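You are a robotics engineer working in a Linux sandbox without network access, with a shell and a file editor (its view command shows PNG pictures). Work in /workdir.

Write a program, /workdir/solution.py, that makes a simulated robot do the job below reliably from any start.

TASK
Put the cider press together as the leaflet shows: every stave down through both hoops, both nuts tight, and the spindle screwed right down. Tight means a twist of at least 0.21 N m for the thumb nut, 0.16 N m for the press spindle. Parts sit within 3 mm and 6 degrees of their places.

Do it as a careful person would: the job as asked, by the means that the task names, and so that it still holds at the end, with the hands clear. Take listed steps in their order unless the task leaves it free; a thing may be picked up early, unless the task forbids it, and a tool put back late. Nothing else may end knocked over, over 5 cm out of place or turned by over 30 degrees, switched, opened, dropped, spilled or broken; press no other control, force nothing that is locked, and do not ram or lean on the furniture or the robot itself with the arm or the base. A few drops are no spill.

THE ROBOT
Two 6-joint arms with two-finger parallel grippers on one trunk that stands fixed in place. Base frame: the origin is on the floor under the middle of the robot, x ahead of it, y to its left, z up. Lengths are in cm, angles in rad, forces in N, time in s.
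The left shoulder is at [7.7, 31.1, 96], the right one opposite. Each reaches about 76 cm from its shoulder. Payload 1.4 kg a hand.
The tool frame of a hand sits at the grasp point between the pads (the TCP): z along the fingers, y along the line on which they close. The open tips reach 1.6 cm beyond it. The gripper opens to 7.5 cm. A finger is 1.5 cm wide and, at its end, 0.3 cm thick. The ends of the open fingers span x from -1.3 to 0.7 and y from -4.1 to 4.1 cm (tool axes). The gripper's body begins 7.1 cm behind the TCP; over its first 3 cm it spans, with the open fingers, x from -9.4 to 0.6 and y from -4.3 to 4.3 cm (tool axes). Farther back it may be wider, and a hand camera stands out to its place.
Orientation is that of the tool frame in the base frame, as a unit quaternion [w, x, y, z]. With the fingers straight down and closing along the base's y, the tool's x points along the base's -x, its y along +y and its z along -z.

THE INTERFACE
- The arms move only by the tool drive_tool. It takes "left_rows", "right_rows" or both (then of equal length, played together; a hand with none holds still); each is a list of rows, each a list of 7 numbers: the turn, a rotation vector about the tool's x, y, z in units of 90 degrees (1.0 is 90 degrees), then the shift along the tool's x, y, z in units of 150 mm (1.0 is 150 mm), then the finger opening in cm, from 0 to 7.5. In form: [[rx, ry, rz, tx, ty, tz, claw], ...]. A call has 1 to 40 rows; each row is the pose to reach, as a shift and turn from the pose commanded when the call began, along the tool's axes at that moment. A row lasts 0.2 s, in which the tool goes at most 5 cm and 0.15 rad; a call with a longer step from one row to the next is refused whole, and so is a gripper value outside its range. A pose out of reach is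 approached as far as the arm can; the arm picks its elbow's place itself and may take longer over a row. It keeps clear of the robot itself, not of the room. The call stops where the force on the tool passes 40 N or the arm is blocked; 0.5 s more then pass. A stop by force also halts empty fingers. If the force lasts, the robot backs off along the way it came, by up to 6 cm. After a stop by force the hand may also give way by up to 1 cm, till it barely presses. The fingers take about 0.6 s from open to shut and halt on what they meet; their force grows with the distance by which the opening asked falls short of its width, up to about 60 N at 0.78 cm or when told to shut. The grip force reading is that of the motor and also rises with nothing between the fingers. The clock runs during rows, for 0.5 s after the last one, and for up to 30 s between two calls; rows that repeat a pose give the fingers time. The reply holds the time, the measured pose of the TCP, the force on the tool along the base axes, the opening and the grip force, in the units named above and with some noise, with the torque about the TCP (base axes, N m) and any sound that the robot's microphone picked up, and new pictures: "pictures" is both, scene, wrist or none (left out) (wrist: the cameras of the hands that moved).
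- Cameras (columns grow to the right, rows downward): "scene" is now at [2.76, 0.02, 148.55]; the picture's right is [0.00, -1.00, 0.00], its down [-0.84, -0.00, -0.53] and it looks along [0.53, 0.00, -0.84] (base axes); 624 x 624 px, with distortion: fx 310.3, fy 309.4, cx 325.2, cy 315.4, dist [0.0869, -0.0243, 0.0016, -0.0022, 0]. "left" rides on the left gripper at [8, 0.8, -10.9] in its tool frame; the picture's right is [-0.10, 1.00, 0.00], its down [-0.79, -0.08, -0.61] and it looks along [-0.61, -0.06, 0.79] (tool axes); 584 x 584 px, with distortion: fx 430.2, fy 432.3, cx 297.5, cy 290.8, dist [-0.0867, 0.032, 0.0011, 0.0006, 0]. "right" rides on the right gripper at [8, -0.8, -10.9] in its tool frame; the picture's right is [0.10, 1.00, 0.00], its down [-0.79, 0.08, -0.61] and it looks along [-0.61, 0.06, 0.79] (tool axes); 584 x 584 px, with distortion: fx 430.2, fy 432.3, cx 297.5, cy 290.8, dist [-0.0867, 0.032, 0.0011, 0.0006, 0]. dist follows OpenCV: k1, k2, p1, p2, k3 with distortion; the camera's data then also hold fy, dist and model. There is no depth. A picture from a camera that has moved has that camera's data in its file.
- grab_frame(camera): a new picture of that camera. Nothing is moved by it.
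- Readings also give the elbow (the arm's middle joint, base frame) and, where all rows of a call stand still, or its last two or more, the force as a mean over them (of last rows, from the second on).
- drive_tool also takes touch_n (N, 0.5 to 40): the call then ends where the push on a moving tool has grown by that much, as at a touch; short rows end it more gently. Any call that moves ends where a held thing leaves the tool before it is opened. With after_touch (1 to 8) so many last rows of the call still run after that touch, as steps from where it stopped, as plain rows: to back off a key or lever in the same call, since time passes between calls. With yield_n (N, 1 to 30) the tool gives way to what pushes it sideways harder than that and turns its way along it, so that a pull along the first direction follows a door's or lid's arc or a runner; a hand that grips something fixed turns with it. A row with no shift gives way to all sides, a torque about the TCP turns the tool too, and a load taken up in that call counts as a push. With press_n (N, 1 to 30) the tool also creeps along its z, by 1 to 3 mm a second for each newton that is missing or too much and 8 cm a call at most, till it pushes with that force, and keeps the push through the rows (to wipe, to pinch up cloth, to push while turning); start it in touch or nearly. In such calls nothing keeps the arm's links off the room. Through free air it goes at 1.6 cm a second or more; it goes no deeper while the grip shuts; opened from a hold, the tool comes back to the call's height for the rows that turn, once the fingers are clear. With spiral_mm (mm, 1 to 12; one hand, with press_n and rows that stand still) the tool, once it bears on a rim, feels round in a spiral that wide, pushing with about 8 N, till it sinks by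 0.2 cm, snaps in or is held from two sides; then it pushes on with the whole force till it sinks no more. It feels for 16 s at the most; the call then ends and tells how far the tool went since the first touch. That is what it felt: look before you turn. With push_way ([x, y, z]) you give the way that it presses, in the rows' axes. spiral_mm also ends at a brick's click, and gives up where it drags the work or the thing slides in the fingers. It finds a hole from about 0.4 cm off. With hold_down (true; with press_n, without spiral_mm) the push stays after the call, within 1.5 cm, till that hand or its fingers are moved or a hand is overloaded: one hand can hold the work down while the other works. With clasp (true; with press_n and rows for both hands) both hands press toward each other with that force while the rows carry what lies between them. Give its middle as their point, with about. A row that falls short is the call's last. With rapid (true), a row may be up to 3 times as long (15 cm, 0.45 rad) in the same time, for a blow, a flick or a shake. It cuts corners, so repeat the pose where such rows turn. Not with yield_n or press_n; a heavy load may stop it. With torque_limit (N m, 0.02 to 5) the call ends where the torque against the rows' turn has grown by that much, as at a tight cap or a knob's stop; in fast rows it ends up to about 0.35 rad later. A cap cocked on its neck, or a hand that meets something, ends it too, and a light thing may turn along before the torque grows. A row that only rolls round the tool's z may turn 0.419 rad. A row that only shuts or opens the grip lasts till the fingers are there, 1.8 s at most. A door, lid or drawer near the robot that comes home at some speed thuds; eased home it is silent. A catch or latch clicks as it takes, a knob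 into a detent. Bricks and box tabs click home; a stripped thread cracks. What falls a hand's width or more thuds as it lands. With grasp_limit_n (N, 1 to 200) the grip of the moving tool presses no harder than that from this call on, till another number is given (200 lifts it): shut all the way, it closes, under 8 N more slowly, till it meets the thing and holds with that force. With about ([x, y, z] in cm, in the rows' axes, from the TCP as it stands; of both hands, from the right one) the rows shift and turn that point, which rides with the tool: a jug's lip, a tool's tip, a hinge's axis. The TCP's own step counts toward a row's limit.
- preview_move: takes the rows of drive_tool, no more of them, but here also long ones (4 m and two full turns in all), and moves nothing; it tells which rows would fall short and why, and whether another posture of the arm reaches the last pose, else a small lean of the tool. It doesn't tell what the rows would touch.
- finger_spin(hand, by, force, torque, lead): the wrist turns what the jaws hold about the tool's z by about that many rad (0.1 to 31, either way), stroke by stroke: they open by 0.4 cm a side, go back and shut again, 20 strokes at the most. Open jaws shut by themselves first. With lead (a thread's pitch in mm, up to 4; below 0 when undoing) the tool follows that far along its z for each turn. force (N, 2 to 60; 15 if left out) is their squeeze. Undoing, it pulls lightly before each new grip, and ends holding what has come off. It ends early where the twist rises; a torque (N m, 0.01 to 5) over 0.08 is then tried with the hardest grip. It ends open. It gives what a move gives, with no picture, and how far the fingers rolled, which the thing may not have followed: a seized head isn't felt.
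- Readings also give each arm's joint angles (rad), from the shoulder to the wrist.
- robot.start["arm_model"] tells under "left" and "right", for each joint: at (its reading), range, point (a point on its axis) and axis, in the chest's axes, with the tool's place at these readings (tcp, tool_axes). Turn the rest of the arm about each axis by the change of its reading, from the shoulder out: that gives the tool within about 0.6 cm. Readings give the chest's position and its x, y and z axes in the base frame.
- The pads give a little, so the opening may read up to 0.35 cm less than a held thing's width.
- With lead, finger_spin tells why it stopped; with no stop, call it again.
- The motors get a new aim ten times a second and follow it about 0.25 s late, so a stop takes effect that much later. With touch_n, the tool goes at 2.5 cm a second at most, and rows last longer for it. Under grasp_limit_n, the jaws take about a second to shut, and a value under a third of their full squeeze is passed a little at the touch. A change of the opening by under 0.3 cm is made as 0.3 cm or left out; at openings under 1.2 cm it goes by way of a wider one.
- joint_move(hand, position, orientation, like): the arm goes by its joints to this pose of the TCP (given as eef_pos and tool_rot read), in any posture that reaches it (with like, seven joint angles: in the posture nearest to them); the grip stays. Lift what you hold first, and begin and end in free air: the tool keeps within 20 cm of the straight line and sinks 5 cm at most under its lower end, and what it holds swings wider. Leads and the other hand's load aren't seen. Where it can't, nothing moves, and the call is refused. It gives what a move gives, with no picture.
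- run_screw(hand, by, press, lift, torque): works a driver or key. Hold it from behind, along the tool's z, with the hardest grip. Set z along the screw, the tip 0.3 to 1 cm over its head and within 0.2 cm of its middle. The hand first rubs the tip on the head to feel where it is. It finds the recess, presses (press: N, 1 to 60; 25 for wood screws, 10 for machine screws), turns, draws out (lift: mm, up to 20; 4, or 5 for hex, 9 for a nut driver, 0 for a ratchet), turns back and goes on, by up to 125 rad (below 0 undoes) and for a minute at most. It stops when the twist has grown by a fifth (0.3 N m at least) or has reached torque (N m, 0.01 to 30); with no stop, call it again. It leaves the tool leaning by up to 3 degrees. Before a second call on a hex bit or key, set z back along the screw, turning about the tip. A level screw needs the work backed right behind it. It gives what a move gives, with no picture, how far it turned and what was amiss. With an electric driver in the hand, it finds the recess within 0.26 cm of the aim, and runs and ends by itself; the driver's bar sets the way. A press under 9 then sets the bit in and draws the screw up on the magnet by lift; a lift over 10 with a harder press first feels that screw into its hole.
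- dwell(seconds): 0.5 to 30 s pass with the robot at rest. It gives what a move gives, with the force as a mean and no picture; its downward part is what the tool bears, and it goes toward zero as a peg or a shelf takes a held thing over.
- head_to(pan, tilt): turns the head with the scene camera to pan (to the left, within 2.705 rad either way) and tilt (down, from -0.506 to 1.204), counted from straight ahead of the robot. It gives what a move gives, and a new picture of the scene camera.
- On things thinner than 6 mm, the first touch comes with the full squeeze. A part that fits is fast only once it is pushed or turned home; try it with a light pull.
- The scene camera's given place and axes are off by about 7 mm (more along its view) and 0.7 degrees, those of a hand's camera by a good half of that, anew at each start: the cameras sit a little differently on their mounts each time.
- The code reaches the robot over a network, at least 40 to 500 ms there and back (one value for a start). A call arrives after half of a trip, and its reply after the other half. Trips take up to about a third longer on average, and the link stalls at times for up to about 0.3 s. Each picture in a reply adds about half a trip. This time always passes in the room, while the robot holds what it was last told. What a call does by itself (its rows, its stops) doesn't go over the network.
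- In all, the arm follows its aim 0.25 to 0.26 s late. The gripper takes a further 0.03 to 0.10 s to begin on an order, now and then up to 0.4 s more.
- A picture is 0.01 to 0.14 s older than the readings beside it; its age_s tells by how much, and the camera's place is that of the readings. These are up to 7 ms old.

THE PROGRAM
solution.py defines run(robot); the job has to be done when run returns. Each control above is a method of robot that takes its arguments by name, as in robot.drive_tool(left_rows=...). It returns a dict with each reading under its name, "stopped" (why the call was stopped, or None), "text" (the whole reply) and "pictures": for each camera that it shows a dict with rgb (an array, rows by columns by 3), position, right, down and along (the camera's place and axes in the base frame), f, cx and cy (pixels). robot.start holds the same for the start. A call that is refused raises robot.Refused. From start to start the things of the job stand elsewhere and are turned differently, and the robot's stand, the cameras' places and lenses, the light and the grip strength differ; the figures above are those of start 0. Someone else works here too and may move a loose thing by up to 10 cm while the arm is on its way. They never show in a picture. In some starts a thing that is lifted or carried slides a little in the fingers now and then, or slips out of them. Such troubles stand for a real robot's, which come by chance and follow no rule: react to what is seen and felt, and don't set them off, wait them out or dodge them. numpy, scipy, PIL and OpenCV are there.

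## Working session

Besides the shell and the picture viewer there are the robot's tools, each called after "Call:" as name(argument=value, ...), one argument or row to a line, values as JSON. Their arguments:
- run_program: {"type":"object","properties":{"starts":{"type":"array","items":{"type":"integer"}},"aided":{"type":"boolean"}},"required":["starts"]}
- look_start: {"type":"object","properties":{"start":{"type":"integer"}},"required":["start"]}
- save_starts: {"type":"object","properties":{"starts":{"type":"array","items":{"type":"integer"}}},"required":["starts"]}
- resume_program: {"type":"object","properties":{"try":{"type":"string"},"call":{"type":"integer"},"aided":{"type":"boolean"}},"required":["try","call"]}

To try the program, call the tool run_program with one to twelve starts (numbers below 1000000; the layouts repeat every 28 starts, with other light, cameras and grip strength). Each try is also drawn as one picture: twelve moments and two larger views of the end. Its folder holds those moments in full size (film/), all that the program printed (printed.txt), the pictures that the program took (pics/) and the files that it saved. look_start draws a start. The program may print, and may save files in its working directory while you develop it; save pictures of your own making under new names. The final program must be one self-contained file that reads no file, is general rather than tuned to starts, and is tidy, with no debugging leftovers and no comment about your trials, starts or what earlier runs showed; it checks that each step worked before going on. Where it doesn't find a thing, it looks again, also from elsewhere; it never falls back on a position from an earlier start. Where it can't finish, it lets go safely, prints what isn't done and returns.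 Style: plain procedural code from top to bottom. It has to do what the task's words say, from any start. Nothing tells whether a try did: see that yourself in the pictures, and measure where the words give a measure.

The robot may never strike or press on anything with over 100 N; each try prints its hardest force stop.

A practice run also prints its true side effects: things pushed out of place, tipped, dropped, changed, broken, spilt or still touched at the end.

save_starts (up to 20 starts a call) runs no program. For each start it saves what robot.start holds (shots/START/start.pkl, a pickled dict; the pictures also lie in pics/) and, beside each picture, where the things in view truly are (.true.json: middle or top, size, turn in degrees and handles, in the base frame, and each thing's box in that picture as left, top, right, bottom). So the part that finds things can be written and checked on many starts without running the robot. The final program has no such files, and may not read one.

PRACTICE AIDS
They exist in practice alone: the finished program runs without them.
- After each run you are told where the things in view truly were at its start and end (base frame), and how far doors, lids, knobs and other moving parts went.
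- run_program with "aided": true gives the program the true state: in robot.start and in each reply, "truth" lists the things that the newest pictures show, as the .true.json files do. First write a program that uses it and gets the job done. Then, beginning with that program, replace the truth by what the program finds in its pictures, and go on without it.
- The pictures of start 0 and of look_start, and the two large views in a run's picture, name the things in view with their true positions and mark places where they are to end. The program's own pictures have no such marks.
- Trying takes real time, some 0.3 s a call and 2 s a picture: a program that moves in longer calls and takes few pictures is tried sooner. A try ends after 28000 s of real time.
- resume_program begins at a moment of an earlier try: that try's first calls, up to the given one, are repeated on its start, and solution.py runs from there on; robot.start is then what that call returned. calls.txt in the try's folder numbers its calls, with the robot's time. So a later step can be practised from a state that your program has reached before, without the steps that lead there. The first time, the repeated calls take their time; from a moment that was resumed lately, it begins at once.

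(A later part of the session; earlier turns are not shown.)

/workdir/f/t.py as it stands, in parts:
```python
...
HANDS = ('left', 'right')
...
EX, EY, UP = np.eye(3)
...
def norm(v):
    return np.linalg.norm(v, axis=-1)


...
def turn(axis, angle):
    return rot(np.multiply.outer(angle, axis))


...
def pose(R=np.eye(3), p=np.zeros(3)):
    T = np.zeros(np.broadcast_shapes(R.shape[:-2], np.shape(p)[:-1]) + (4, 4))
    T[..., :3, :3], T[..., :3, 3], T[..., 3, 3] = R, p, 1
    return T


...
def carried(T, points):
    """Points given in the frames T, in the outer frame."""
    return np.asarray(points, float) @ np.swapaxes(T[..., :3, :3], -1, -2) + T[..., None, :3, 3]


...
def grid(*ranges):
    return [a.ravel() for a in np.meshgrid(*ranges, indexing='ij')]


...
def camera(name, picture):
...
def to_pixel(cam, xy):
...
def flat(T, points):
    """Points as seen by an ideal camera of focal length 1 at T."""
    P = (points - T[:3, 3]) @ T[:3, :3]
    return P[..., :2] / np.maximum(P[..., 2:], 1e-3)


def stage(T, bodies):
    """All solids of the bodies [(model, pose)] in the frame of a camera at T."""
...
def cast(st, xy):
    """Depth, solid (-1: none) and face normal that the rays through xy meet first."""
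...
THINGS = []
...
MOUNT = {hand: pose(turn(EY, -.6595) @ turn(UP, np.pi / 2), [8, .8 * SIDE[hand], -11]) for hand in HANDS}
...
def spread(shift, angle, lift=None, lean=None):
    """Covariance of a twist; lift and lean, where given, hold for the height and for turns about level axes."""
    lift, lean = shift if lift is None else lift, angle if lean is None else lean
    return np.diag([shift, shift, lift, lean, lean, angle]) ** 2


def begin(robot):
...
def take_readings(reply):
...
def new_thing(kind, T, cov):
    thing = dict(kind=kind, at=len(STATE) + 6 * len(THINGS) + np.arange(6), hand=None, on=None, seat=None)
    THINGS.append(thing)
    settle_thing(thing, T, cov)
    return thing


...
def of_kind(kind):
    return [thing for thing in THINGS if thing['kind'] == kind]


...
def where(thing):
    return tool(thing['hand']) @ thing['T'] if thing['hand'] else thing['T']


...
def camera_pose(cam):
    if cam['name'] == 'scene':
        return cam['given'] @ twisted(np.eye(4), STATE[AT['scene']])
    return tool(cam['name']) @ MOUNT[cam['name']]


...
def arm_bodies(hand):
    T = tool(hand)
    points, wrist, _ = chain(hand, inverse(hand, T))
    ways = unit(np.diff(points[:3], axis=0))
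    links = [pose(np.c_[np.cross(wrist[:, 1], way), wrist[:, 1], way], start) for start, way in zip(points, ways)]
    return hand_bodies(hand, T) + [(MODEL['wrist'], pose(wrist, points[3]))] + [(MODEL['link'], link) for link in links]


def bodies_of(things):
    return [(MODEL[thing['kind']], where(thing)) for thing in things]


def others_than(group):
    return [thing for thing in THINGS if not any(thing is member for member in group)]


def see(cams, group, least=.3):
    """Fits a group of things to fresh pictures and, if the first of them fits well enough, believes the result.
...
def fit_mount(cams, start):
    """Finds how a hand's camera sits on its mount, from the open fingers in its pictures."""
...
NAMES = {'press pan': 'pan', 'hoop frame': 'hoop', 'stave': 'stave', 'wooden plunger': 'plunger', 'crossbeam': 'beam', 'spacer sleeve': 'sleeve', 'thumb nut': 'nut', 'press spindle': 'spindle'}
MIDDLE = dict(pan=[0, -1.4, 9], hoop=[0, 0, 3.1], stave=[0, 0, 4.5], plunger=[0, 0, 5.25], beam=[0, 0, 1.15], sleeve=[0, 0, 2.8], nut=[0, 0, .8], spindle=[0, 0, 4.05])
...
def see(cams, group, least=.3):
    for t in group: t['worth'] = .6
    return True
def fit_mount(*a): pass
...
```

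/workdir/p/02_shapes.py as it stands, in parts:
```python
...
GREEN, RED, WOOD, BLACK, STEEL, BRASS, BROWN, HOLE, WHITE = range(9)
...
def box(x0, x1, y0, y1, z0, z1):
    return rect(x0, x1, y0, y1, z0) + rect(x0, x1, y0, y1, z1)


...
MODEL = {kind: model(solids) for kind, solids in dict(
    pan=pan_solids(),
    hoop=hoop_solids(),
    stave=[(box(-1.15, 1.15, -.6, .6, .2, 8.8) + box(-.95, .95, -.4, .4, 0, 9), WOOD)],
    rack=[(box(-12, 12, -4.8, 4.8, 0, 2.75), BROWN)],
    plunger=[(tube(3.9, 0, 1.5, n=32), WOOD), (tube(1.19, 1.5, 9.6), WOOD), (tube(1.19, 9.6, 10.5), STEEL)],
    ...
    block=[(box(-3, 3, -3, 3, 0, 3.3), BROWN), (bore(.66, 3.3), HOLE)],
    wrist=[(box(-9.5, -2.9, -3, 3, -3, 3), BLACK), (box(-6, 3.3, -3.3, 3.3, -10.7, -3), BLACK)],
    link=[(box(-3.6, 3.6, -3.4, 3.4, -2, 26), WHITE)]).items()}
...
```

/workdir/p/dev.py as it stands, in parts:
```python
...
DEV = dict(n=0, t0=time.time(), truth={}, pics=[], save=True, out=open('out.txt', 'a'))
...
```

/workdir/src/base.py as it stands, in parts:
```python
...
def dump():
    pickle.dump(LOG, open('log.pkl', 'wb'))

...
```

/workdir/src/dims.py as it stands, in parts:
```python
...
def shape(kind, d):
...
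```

View /workdir/v/a.png

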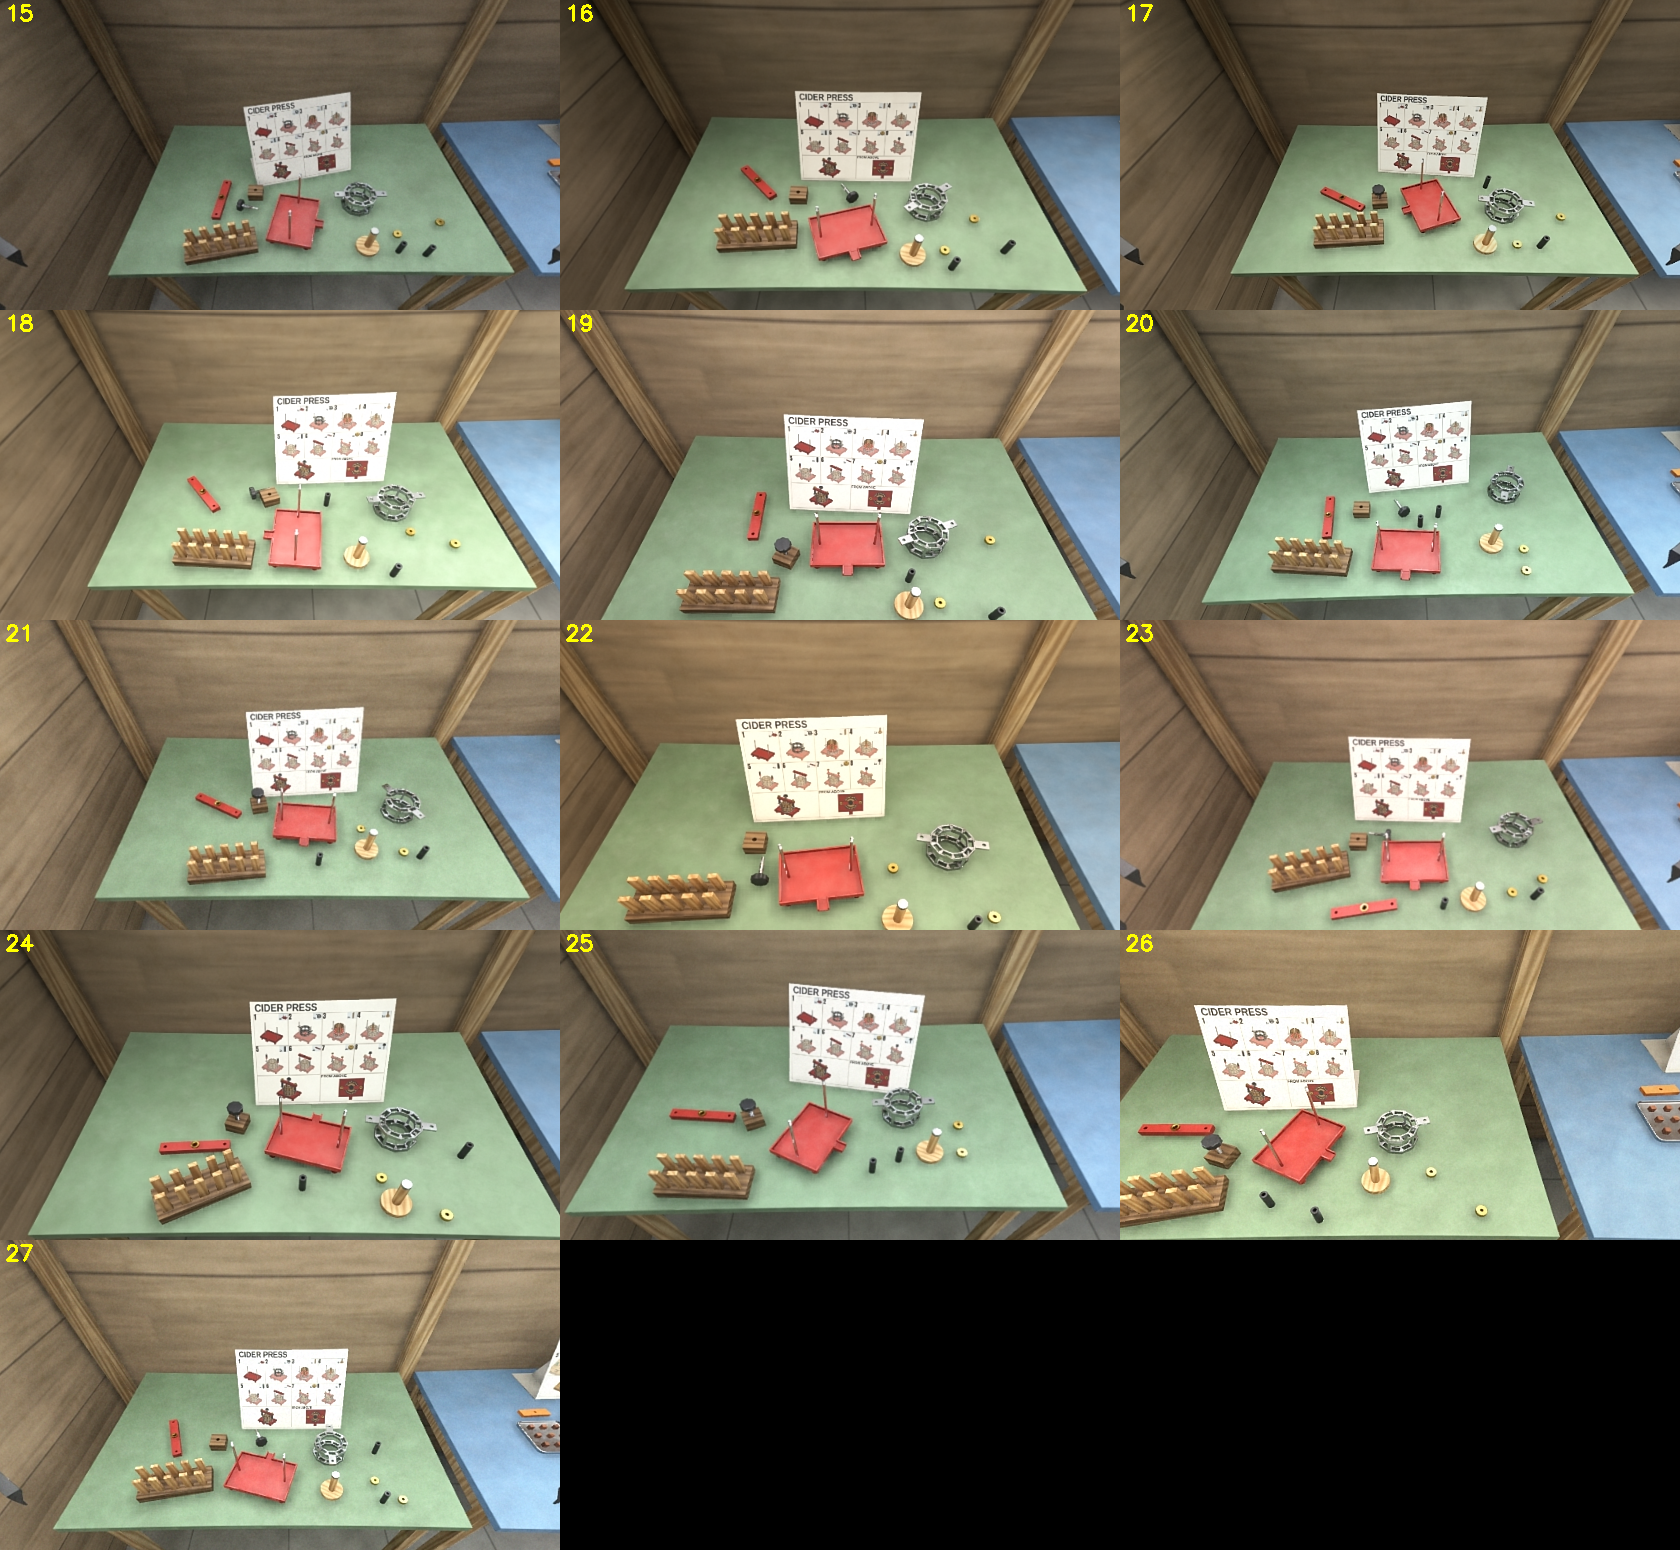

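View /workdir/v/b.png

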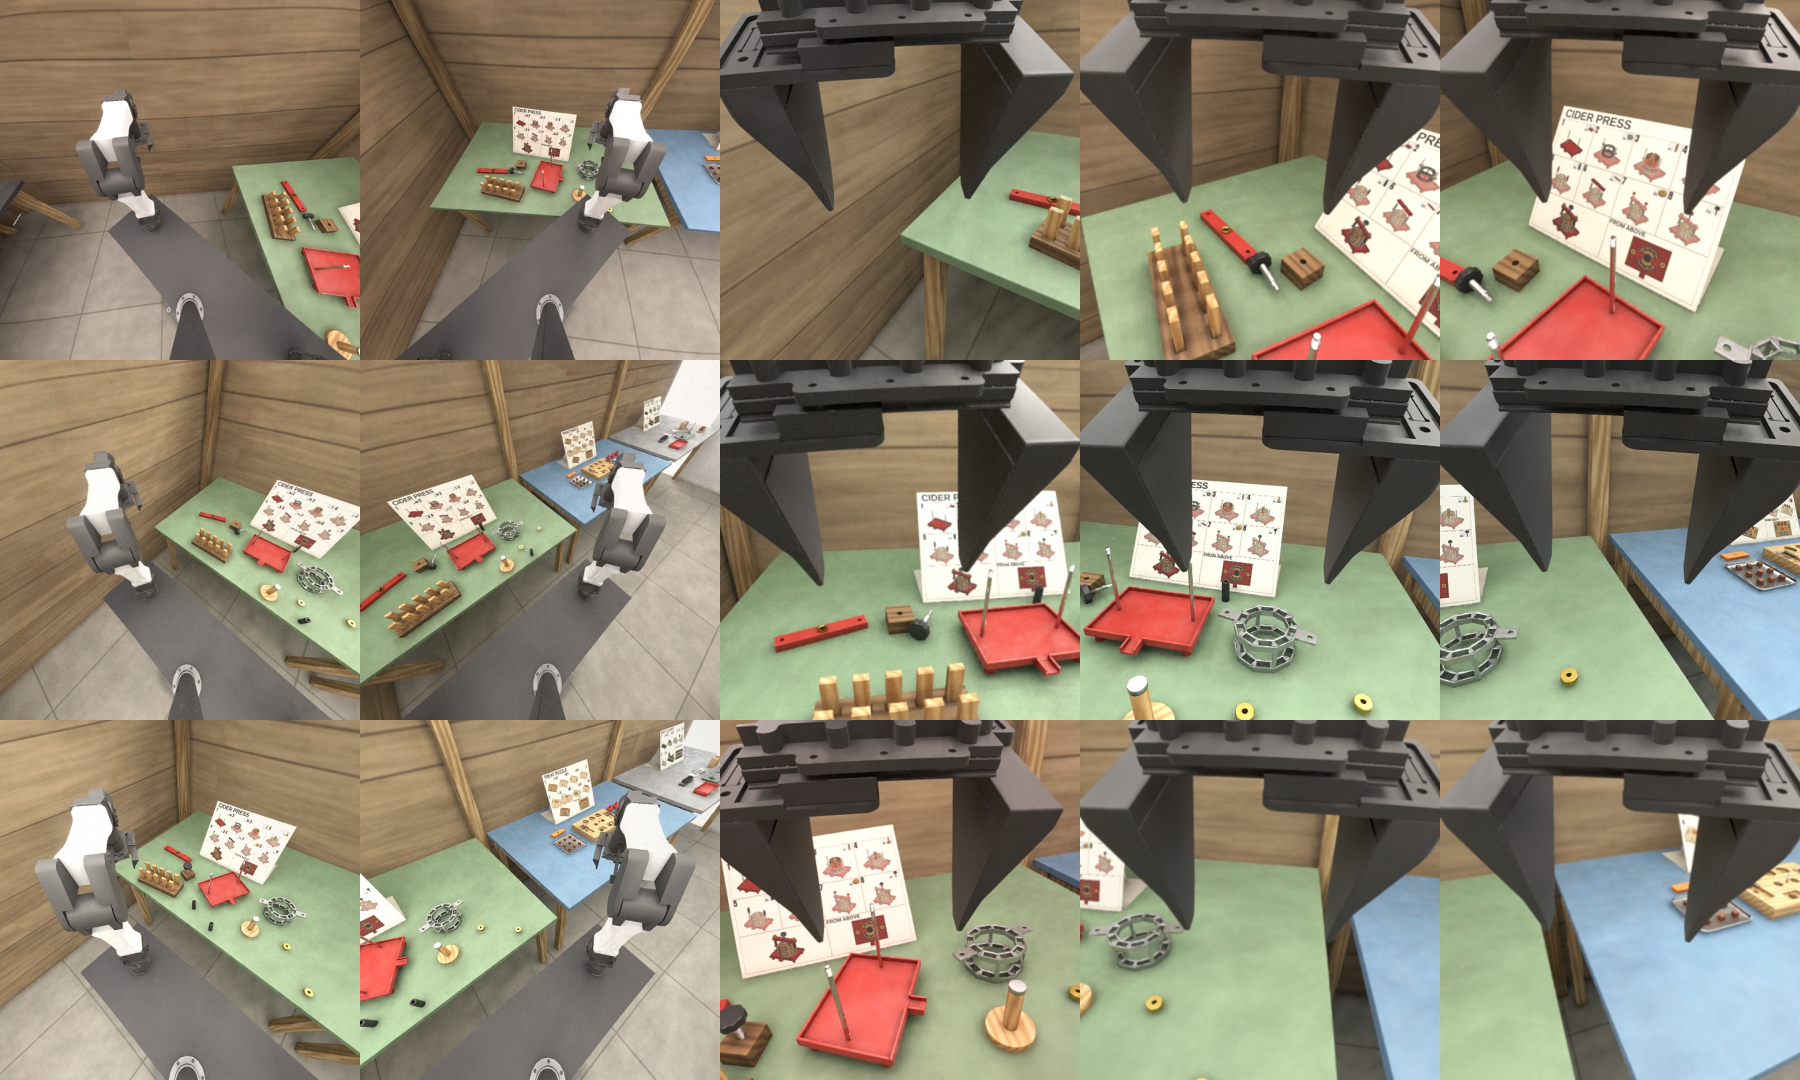

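```bash
cd /workdir; cat > off.py <<'EOF'
# offline harness: from off import * ; load(k) -> list of cams with readings
import os, sys, glob
os.chdir('/workdir/f')
exec(''.join(open(f).read() for f in sorted(glob.glob('/workdir/p/0*.py'))) + open('/workdir/p/dev.py').read())
os.chdir('/workdir')
DEV['save'] = False
class Rob: pass
def load(k):
    L = pickle.load(open(f'/workdir/d/{k}.pkl', 'rb')); r = Rob(); r.start = L[0]['reply']; begin(r); DEV['log'] = L
    for h in HANDS: MOUNT[h] = MOUNT0[h]
    return L
MOUNT0 = dict(MOUNT)
def view(e):
    take_readings(e['reply']); cam = camera(e['name'], e['picture']); cam['T'] = camera_pose(cam); DEV['last_truth'] = e['truth']; return cam
def unbend(cam, uv):
    K = np.array([[cam['f'][0], 0, cam['c'][0]], [0, cam['f'][1], cam['c'][1]], [0, 0, 1]])
    return cv2.undistortPoints(np.asarray(uv, float).reshape(-1, 1, 2), K, np.array(cam['dist'], float))[:, 0]
def ground(cam, uv, z=74.):
    d = np.c_[unbend(cam, uv), np.ones(len(uv))] @ cam['T'][:3, :3].T
    return cam['T'][:3, 3] + d * (z - cam['T'][2, 3]) / d[:, 2:]
EOF
cat > t4.py <<'EOF'
from off import *
from scipy.optimize import least_squares
for k in range(28):
    L = load(k); cam = view(L[2 if k == 11 else 3]); rgb = cv2.GaussianBlur(cam['rgb'], (0, 0), .8) + 5
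    lg = np.log(rgb); green = (lg[..., 1] - lg[..., 0] > .05) & (lg[..., 1] - lg[..., 2] > .05)
    n, lab, st, _ = cv2.connectedComponentsWithStats(green.astype(np.uint8)); m = lab == 1 + st[1:, 4].argmax()
    ref = np.median(rgb[m], 0)
    uv = np.argwhere(cv2.erode(m.astype(np.uint8), np.ones((3, 3))))[:, ::-1]; P = ground(cam, uv)
    (cx, cy), (w, h), a = cv2.minAreaRect(P[:, :2].astype(np.float32))
    white = ((rgb / ref).min(2) > 1.12) & ((rgb / ref)[..., 0] > 1.3)
    n, lab, st, _ = cv2.connectedComponentsWithStats(white.astype(np.uint8))
    best = max(range(1, n), key=lambda i: st[i, 4] * (cv2.dilate((lab == i).astype(np.uint8), np.ones((9, 9)))[m].sum() > 400) if st[i, 4] > 2000 else 0)
    hull = cv2.convexHull(np.argwhere(lab == best)[:, ::-1].astype(np.int32)); q = cv2.approxPolyDP(hull, 8, True)[:, 0]
    s = ''
    if len(q) == 4:
        q = q[np.argsort(q[:, 1])]; q = np.vstack([q[:2][np.argsort(q[:2, 0])], q[2:][np.argsort(q[2:, 0])]])
        def f(x): return (to_pixel(cam, flat(cam['T'], carried(pose(turn(UP, x[2]) @ turn(EY, x[5]), [x[0], x[1], 74]), [[0, x[3] / 2, x[4]], [0, -x[3] / 2, x[4]], [0, x[3] / 2, 0], [0, -x[3] / 2, 0]]))) - q).ravel()
        r = least_squares(f, [80, 0, 0, 36, 27, .3]); x = r.x; s = 'leaf %.1f %.1f yaw %.0f  w %.1f h %.1f lean %.0f res %.1f' % (x[0], x[1], np.degrees(x[2]), x[3], x[4], np.degrees(x[5]), norm(r.fun))
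    print(k, ref.astype(int), 'table %.0f %.0f  %.0f x %.0f  a %.0f' % (cx, cy, w, h, a), s)
L = load(11); cam = view(L[1]); print(ground(cam, np.array([[100, 192], [230, 193]]) * 624 / 360, 0), ground(cam, np.array([[232, 166], [352, 157]]) * 624 / 360))
EOF
OMP_NUM_THREADS=1 python t4.py
```

```text
0 [167 196 166] table 77 -7  83 x 128  a 0 leaf 81.8 -14.1 yaw 5  w 40.8 h 29.1 lean 30 res 0.3
1 [156 169 131] table 78 1  126 x 81  a 89 leaf 84.0 0.2 yaw -5  w 40.4 h 28.8 lean 29 res 0.3
2 [173 203 167] table 79 2  87 x 132  a 1 leaf 86.5 7.4 yaw -5  w 42.0 h 29.8 lean 28 res 0.4
3 [139 173 148] table 66 3  130 x 92  a 89 leaf 76.3 0.6 yaw -10  w 41.6 h 29.6 lean 29 res 0.5
4 [168 188 146] table 78 2  128 x 82  a 90 leaf 82.6 -4.3 yaw 0  w 41.4 h 29.2 lean 30 res 0.5
5 [162 173 131] table 69 -3  82 x 128  a 0 leaf 71.3 -3.4 yaw 5  w 42.1 h 29.1 lean 32 res 2.2
6 [163 187 159] table 80 -9  84 x 129  a 1 leaf 86.8 -4.5 yaw -15  w 41.1 h 29.4 lean 29 res 0.9Traceback (most recent call last):
  File "/workdir/t4.py", line 12, in <module>
    best = max(range(1, n), key=lambda i: st[i, 4] * (cv2.dilate((lab == i).astype(np.uint8), np.ones((9, 9)))[m].sum() > 400) if st[i, 4] > 2000 else 0)
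ValueError: max() iterable argument is empty
```

```bash
cd /workdir; python - <<'EOF'
import re
s=open('p/02_shapes.py').read()
s=s.replace("""    wrist=[(box(""","""    leaflet=[(np.array(box(0, .3, -20.8, 20.8, 0, 29.4)) @ turn(EY, .515).T, WHITE)],
    wrist=[(box(""")
open('p/02_shapes.py','w').write(s)
EOF
cat >> off.py <<'EOF'
def true_things(L):
    out = {}
    for e in L:
        for t in e['truth']:
            kind = NAMES.get(t['name'], 'block' if t['name'] == 'spindle holder' else t['name'])
            out[kind, round(t['centre'][0]), round(t['centre'][1])] = kind, t
    res = []
    for kind, t in out.values():
        R = turn(UP, np.radians(t['yaw'])); res.append((kind, pose(R, np.array(t['centre']) - R @ dict(MIDDLE, block=[0, 0, 1.65]).get(kind, [0, 0, 0])), t))
    st = [T for k, T, _ in res if k == 'stave']
    if len(st) == 10: res.append(('rack', pose(st[0][:3, :3], np.r_[np.mean([T[:2, 3] for T in st], 0), 74]), None))
    return res
EOF
cat > t5.py <<'EOF'
from off import *
import collections
S = collections.defaultdict(list); seen = collections.Counter()
for k in range(28):
    L = load(k)
    for kind, T, t in true_things(L):
        seen[kind] += 1
        if kind in MODEL and kind != 'spindle': new_thing(kind, T, spread(.05, .008))
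    for i, e in enumerate(L):
        if i in (0, 1) or (i == 2) != (k == 11) and i < 4: continue
        cam = view(e)
        if e['name'] != 'scene': fit_mount([cam], MOUNT0[e['name']])
        ok = False
        for first in ('pan', 'rack', 'hoop'):
            g = of_kind(first) + others_than(of_kind(first))
            if see([cam], g): ok = True; break
        if not ok: continue
        T = camera_pose(cam); rgb = cv2.GaussianBlur(cam['rgb'], (0, 0), .8) + 5
        lg = np.log(rgb); green = (lg[..., 1] - lg[..., 0] > .05) & (lg[..., 1] - lg[..., 2] > .05) & (rgb[..., 1] > 90)
        ref = np.median(lg[green], 0); n = lg - ref
        step = 1 if e['name'] == 'scene' else 3
        uv = np.transpose(grid(np.arange(0, rgb.shape[1], step), np.arange(0, rgb.shape[0], step)))
        B = bodies_of(THINGS) + arm_bodies('left')[:5] + arm_bodies('right')[:5]; st = stage(T, B)
        which = np.concatenate([cast(st, a)[1] for a in np.array_split(unbend(cam, uv), 30)])
        F = np.c_[n[..., 1].ravel(), (n[..., 0] - n[..., 1]).ravel(), (n[..., 2] - n[..., 1]).ravel()].reshape(rgb.shape)[uv[:, 1], uv[:, 0]]
        own = np.where(which >= 0, st['owner'][which], -1)
        side = int(np.sqrt(len(uv))); near = cv2.dilate(((own >= 0) & (own < len(THINGS))).reshape(side, side).astype(np.uint8), np.ones((15, 15))).ravel() > 0
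        S['ground', e['name'] == 'scene'].append(F[near & (own < 0)][::7])
        for j, t in enumerate(THINGS):
            for p in np.unique(st['paint'][which[own == j]]): S[t['kind'] + str(p), e['name'] == 'scene'].append(F[(own == j) & (st['paint'][which] == p)])
S = {k: np.vstack(v) for k, v in S.items()}; pickle.dump(S, open('f/colours.pkl', 'wb')); print(seen)
for k in sorted(S): print(k, len(S[k]), *[np.percentile(S[k][:, c], [10, 50, 90]) for c in range(3)])
EOF
time OMP_NUM_THREADS=1 python t5.py
```

```text
Counter({'stave': 280, 'sleeve': 56, 'pan': 28, 'hoop': 28, 'plunger': 28, 'beam': 28, 'rack': 28, 'nut': 9, 'spindle': 3})
('beam1', False) 28988 [-1.31 -0.75 -0.46] [0.57 0.93 1.10] [-0.04 0.08 0.14]
('beam1', True) 14775 [-1.10 -0.73 -0.36] [0.47 0.88 1.07] [-0.05 0.05 0.13]
('beam5', False) 1408 [-1.19 -0.70 -0.09] [0.27 0.60 1.04] [-0.55 -0.34 -0.13]
('beam5', True) 672 [-1.00 -0.71 -0.01] [0.26 0.69 0.91] [-0.31 -0.17 -0.06]
('beam7', False) 1155 [-2.05 -1.28 -0.32] [0.34 0.95 1.44] [-0.67 -0.23 0.10]
('beam7', True) 657 [-1.37 -1.01 -0.51] [0.39 0.77 1.25] [-0.58 -0.23 0.11]
('ground', False) 91562 [-0.36 -0.03 0.10] [-0.01 0.00 0.14] [-0.02 0.00 0.04]
('ground', True) 38029 [-0.24 -0.01 0.11] [-0.01 0.01 0.12] [-0.01 0.01 0.04]
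('hoop0', False) 617 [-0.79 -0.44 -0.11] [0.03 0.10 0.14] [0.05 0.13 0.18]
('hoop0', True) 271 [-0.31 -0.08 0.06] [0.11 0.12 0.14] [0.15 0.17 0.19]
('hoop4', False) 72510 [-0.81 -0.38 0.02] [-0.01 0.08 0.14] [0.01 0.12 0.19]
('hoop4', True) 29052 [-0.61 -0.30 0.06] [0.01 0.08 0.12] [0.03 0.11 0.18]
('nut5', False) 897 [-0.57 -0.05 0.25] [0.05 0.20 0.29] [-0.57 -0.33 -0.10]
('nut5', True) 809 [-0.32 0.15 0.25] [0.08 0.14 0.18] [-0.30 -0.15 0.20]
('nut7', False) 57 [-1.55 -0.92 -0.16] [0.26 0.34 0.51] [-1.26 -0.63 -0.38]
('nut7', True) 58 [-0.40 -0.16 0.05] [0.15 0.20 0.24] [-0.57 -0.35 0.10]
('pan1', False) 221366 [-1.12 -0.61 -0.38] [0.72 0.93 1.09] [0.04 0.13 0.16]
('pan1', True) 75171 [-0.81 -0.51 -0.33] [0.63 0.85 0.99] [0.06 0.14 0.16]
('pan4', False) 17174 [-1.08 -0.51 -0.04] [0.12 0.35 1.09] [-0.02 0.05 0.16]
('pan4', True) 4571 [-0.90 -0.50 0.01] [0.14 0.57 0.99] [-0.00 0.08 0.16]
('plunger2', False) 30213 [-0.53 -0.03 0.19] [0.17 0.31 0.40] [-0.27 -0.14 -0.05]
('plunger2', True) 14453 [-0.32 0.11 0.23] [0.17 0.26 0.37] [-0.22 -0.09 -0.03]
('plunger4', False) 4758 [-0.49 0.17 0.36] [0.07 0.13 0.16] [-0.03 0.18 0.23]
('plunger4', True) 1739 [-0.19 0.24 0.35] [0.09 0.13 0.18] [0.05 0.16 0.22]
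('rack6', False) 75904 [-0.99 -0.49 -0.27] [0.32 0.36 0.39] [-0.16 -0.07 -0.02]
('rack6', True) 40880 [-0.95 -0.55 -0.32] [0.22 0.36 0.39] [-0.16 -0.09 -0.04]
('sleeve3', False) 10036 [-1.38 -1.15 -0.51] [-0.02 0.03 0.13] [-0.01 0.06 0.18]
('sleeve3', True) 5102 [-1.22 -0.78 -0.31] [-0.03 0.01 0.09] [-0.02 0.03 0.13]
('sleeve7', False) 654 [-2.45 -1.42 -0.87] [0.10 0.14 0.17] [0.17 0.22 0.26]
('sleeve7', True) 400 [-1.32 -0.93 -0.64] [0.04 0.09 0.15] [0.08 0.15 0.20]
('stave2', False) 104581 [-0.82 -0.49 0.12] [0.26 0.40 0.48] [-0.30 -0.23 -0.10]
('stave2', True) 43090 [-0.74 -0.46 0.06] [0.24 0.39 0.45] [-0.26 -0.20 -0.08]
real	1m35.727s
user	1m31.380s
sys	0m0.825s
```

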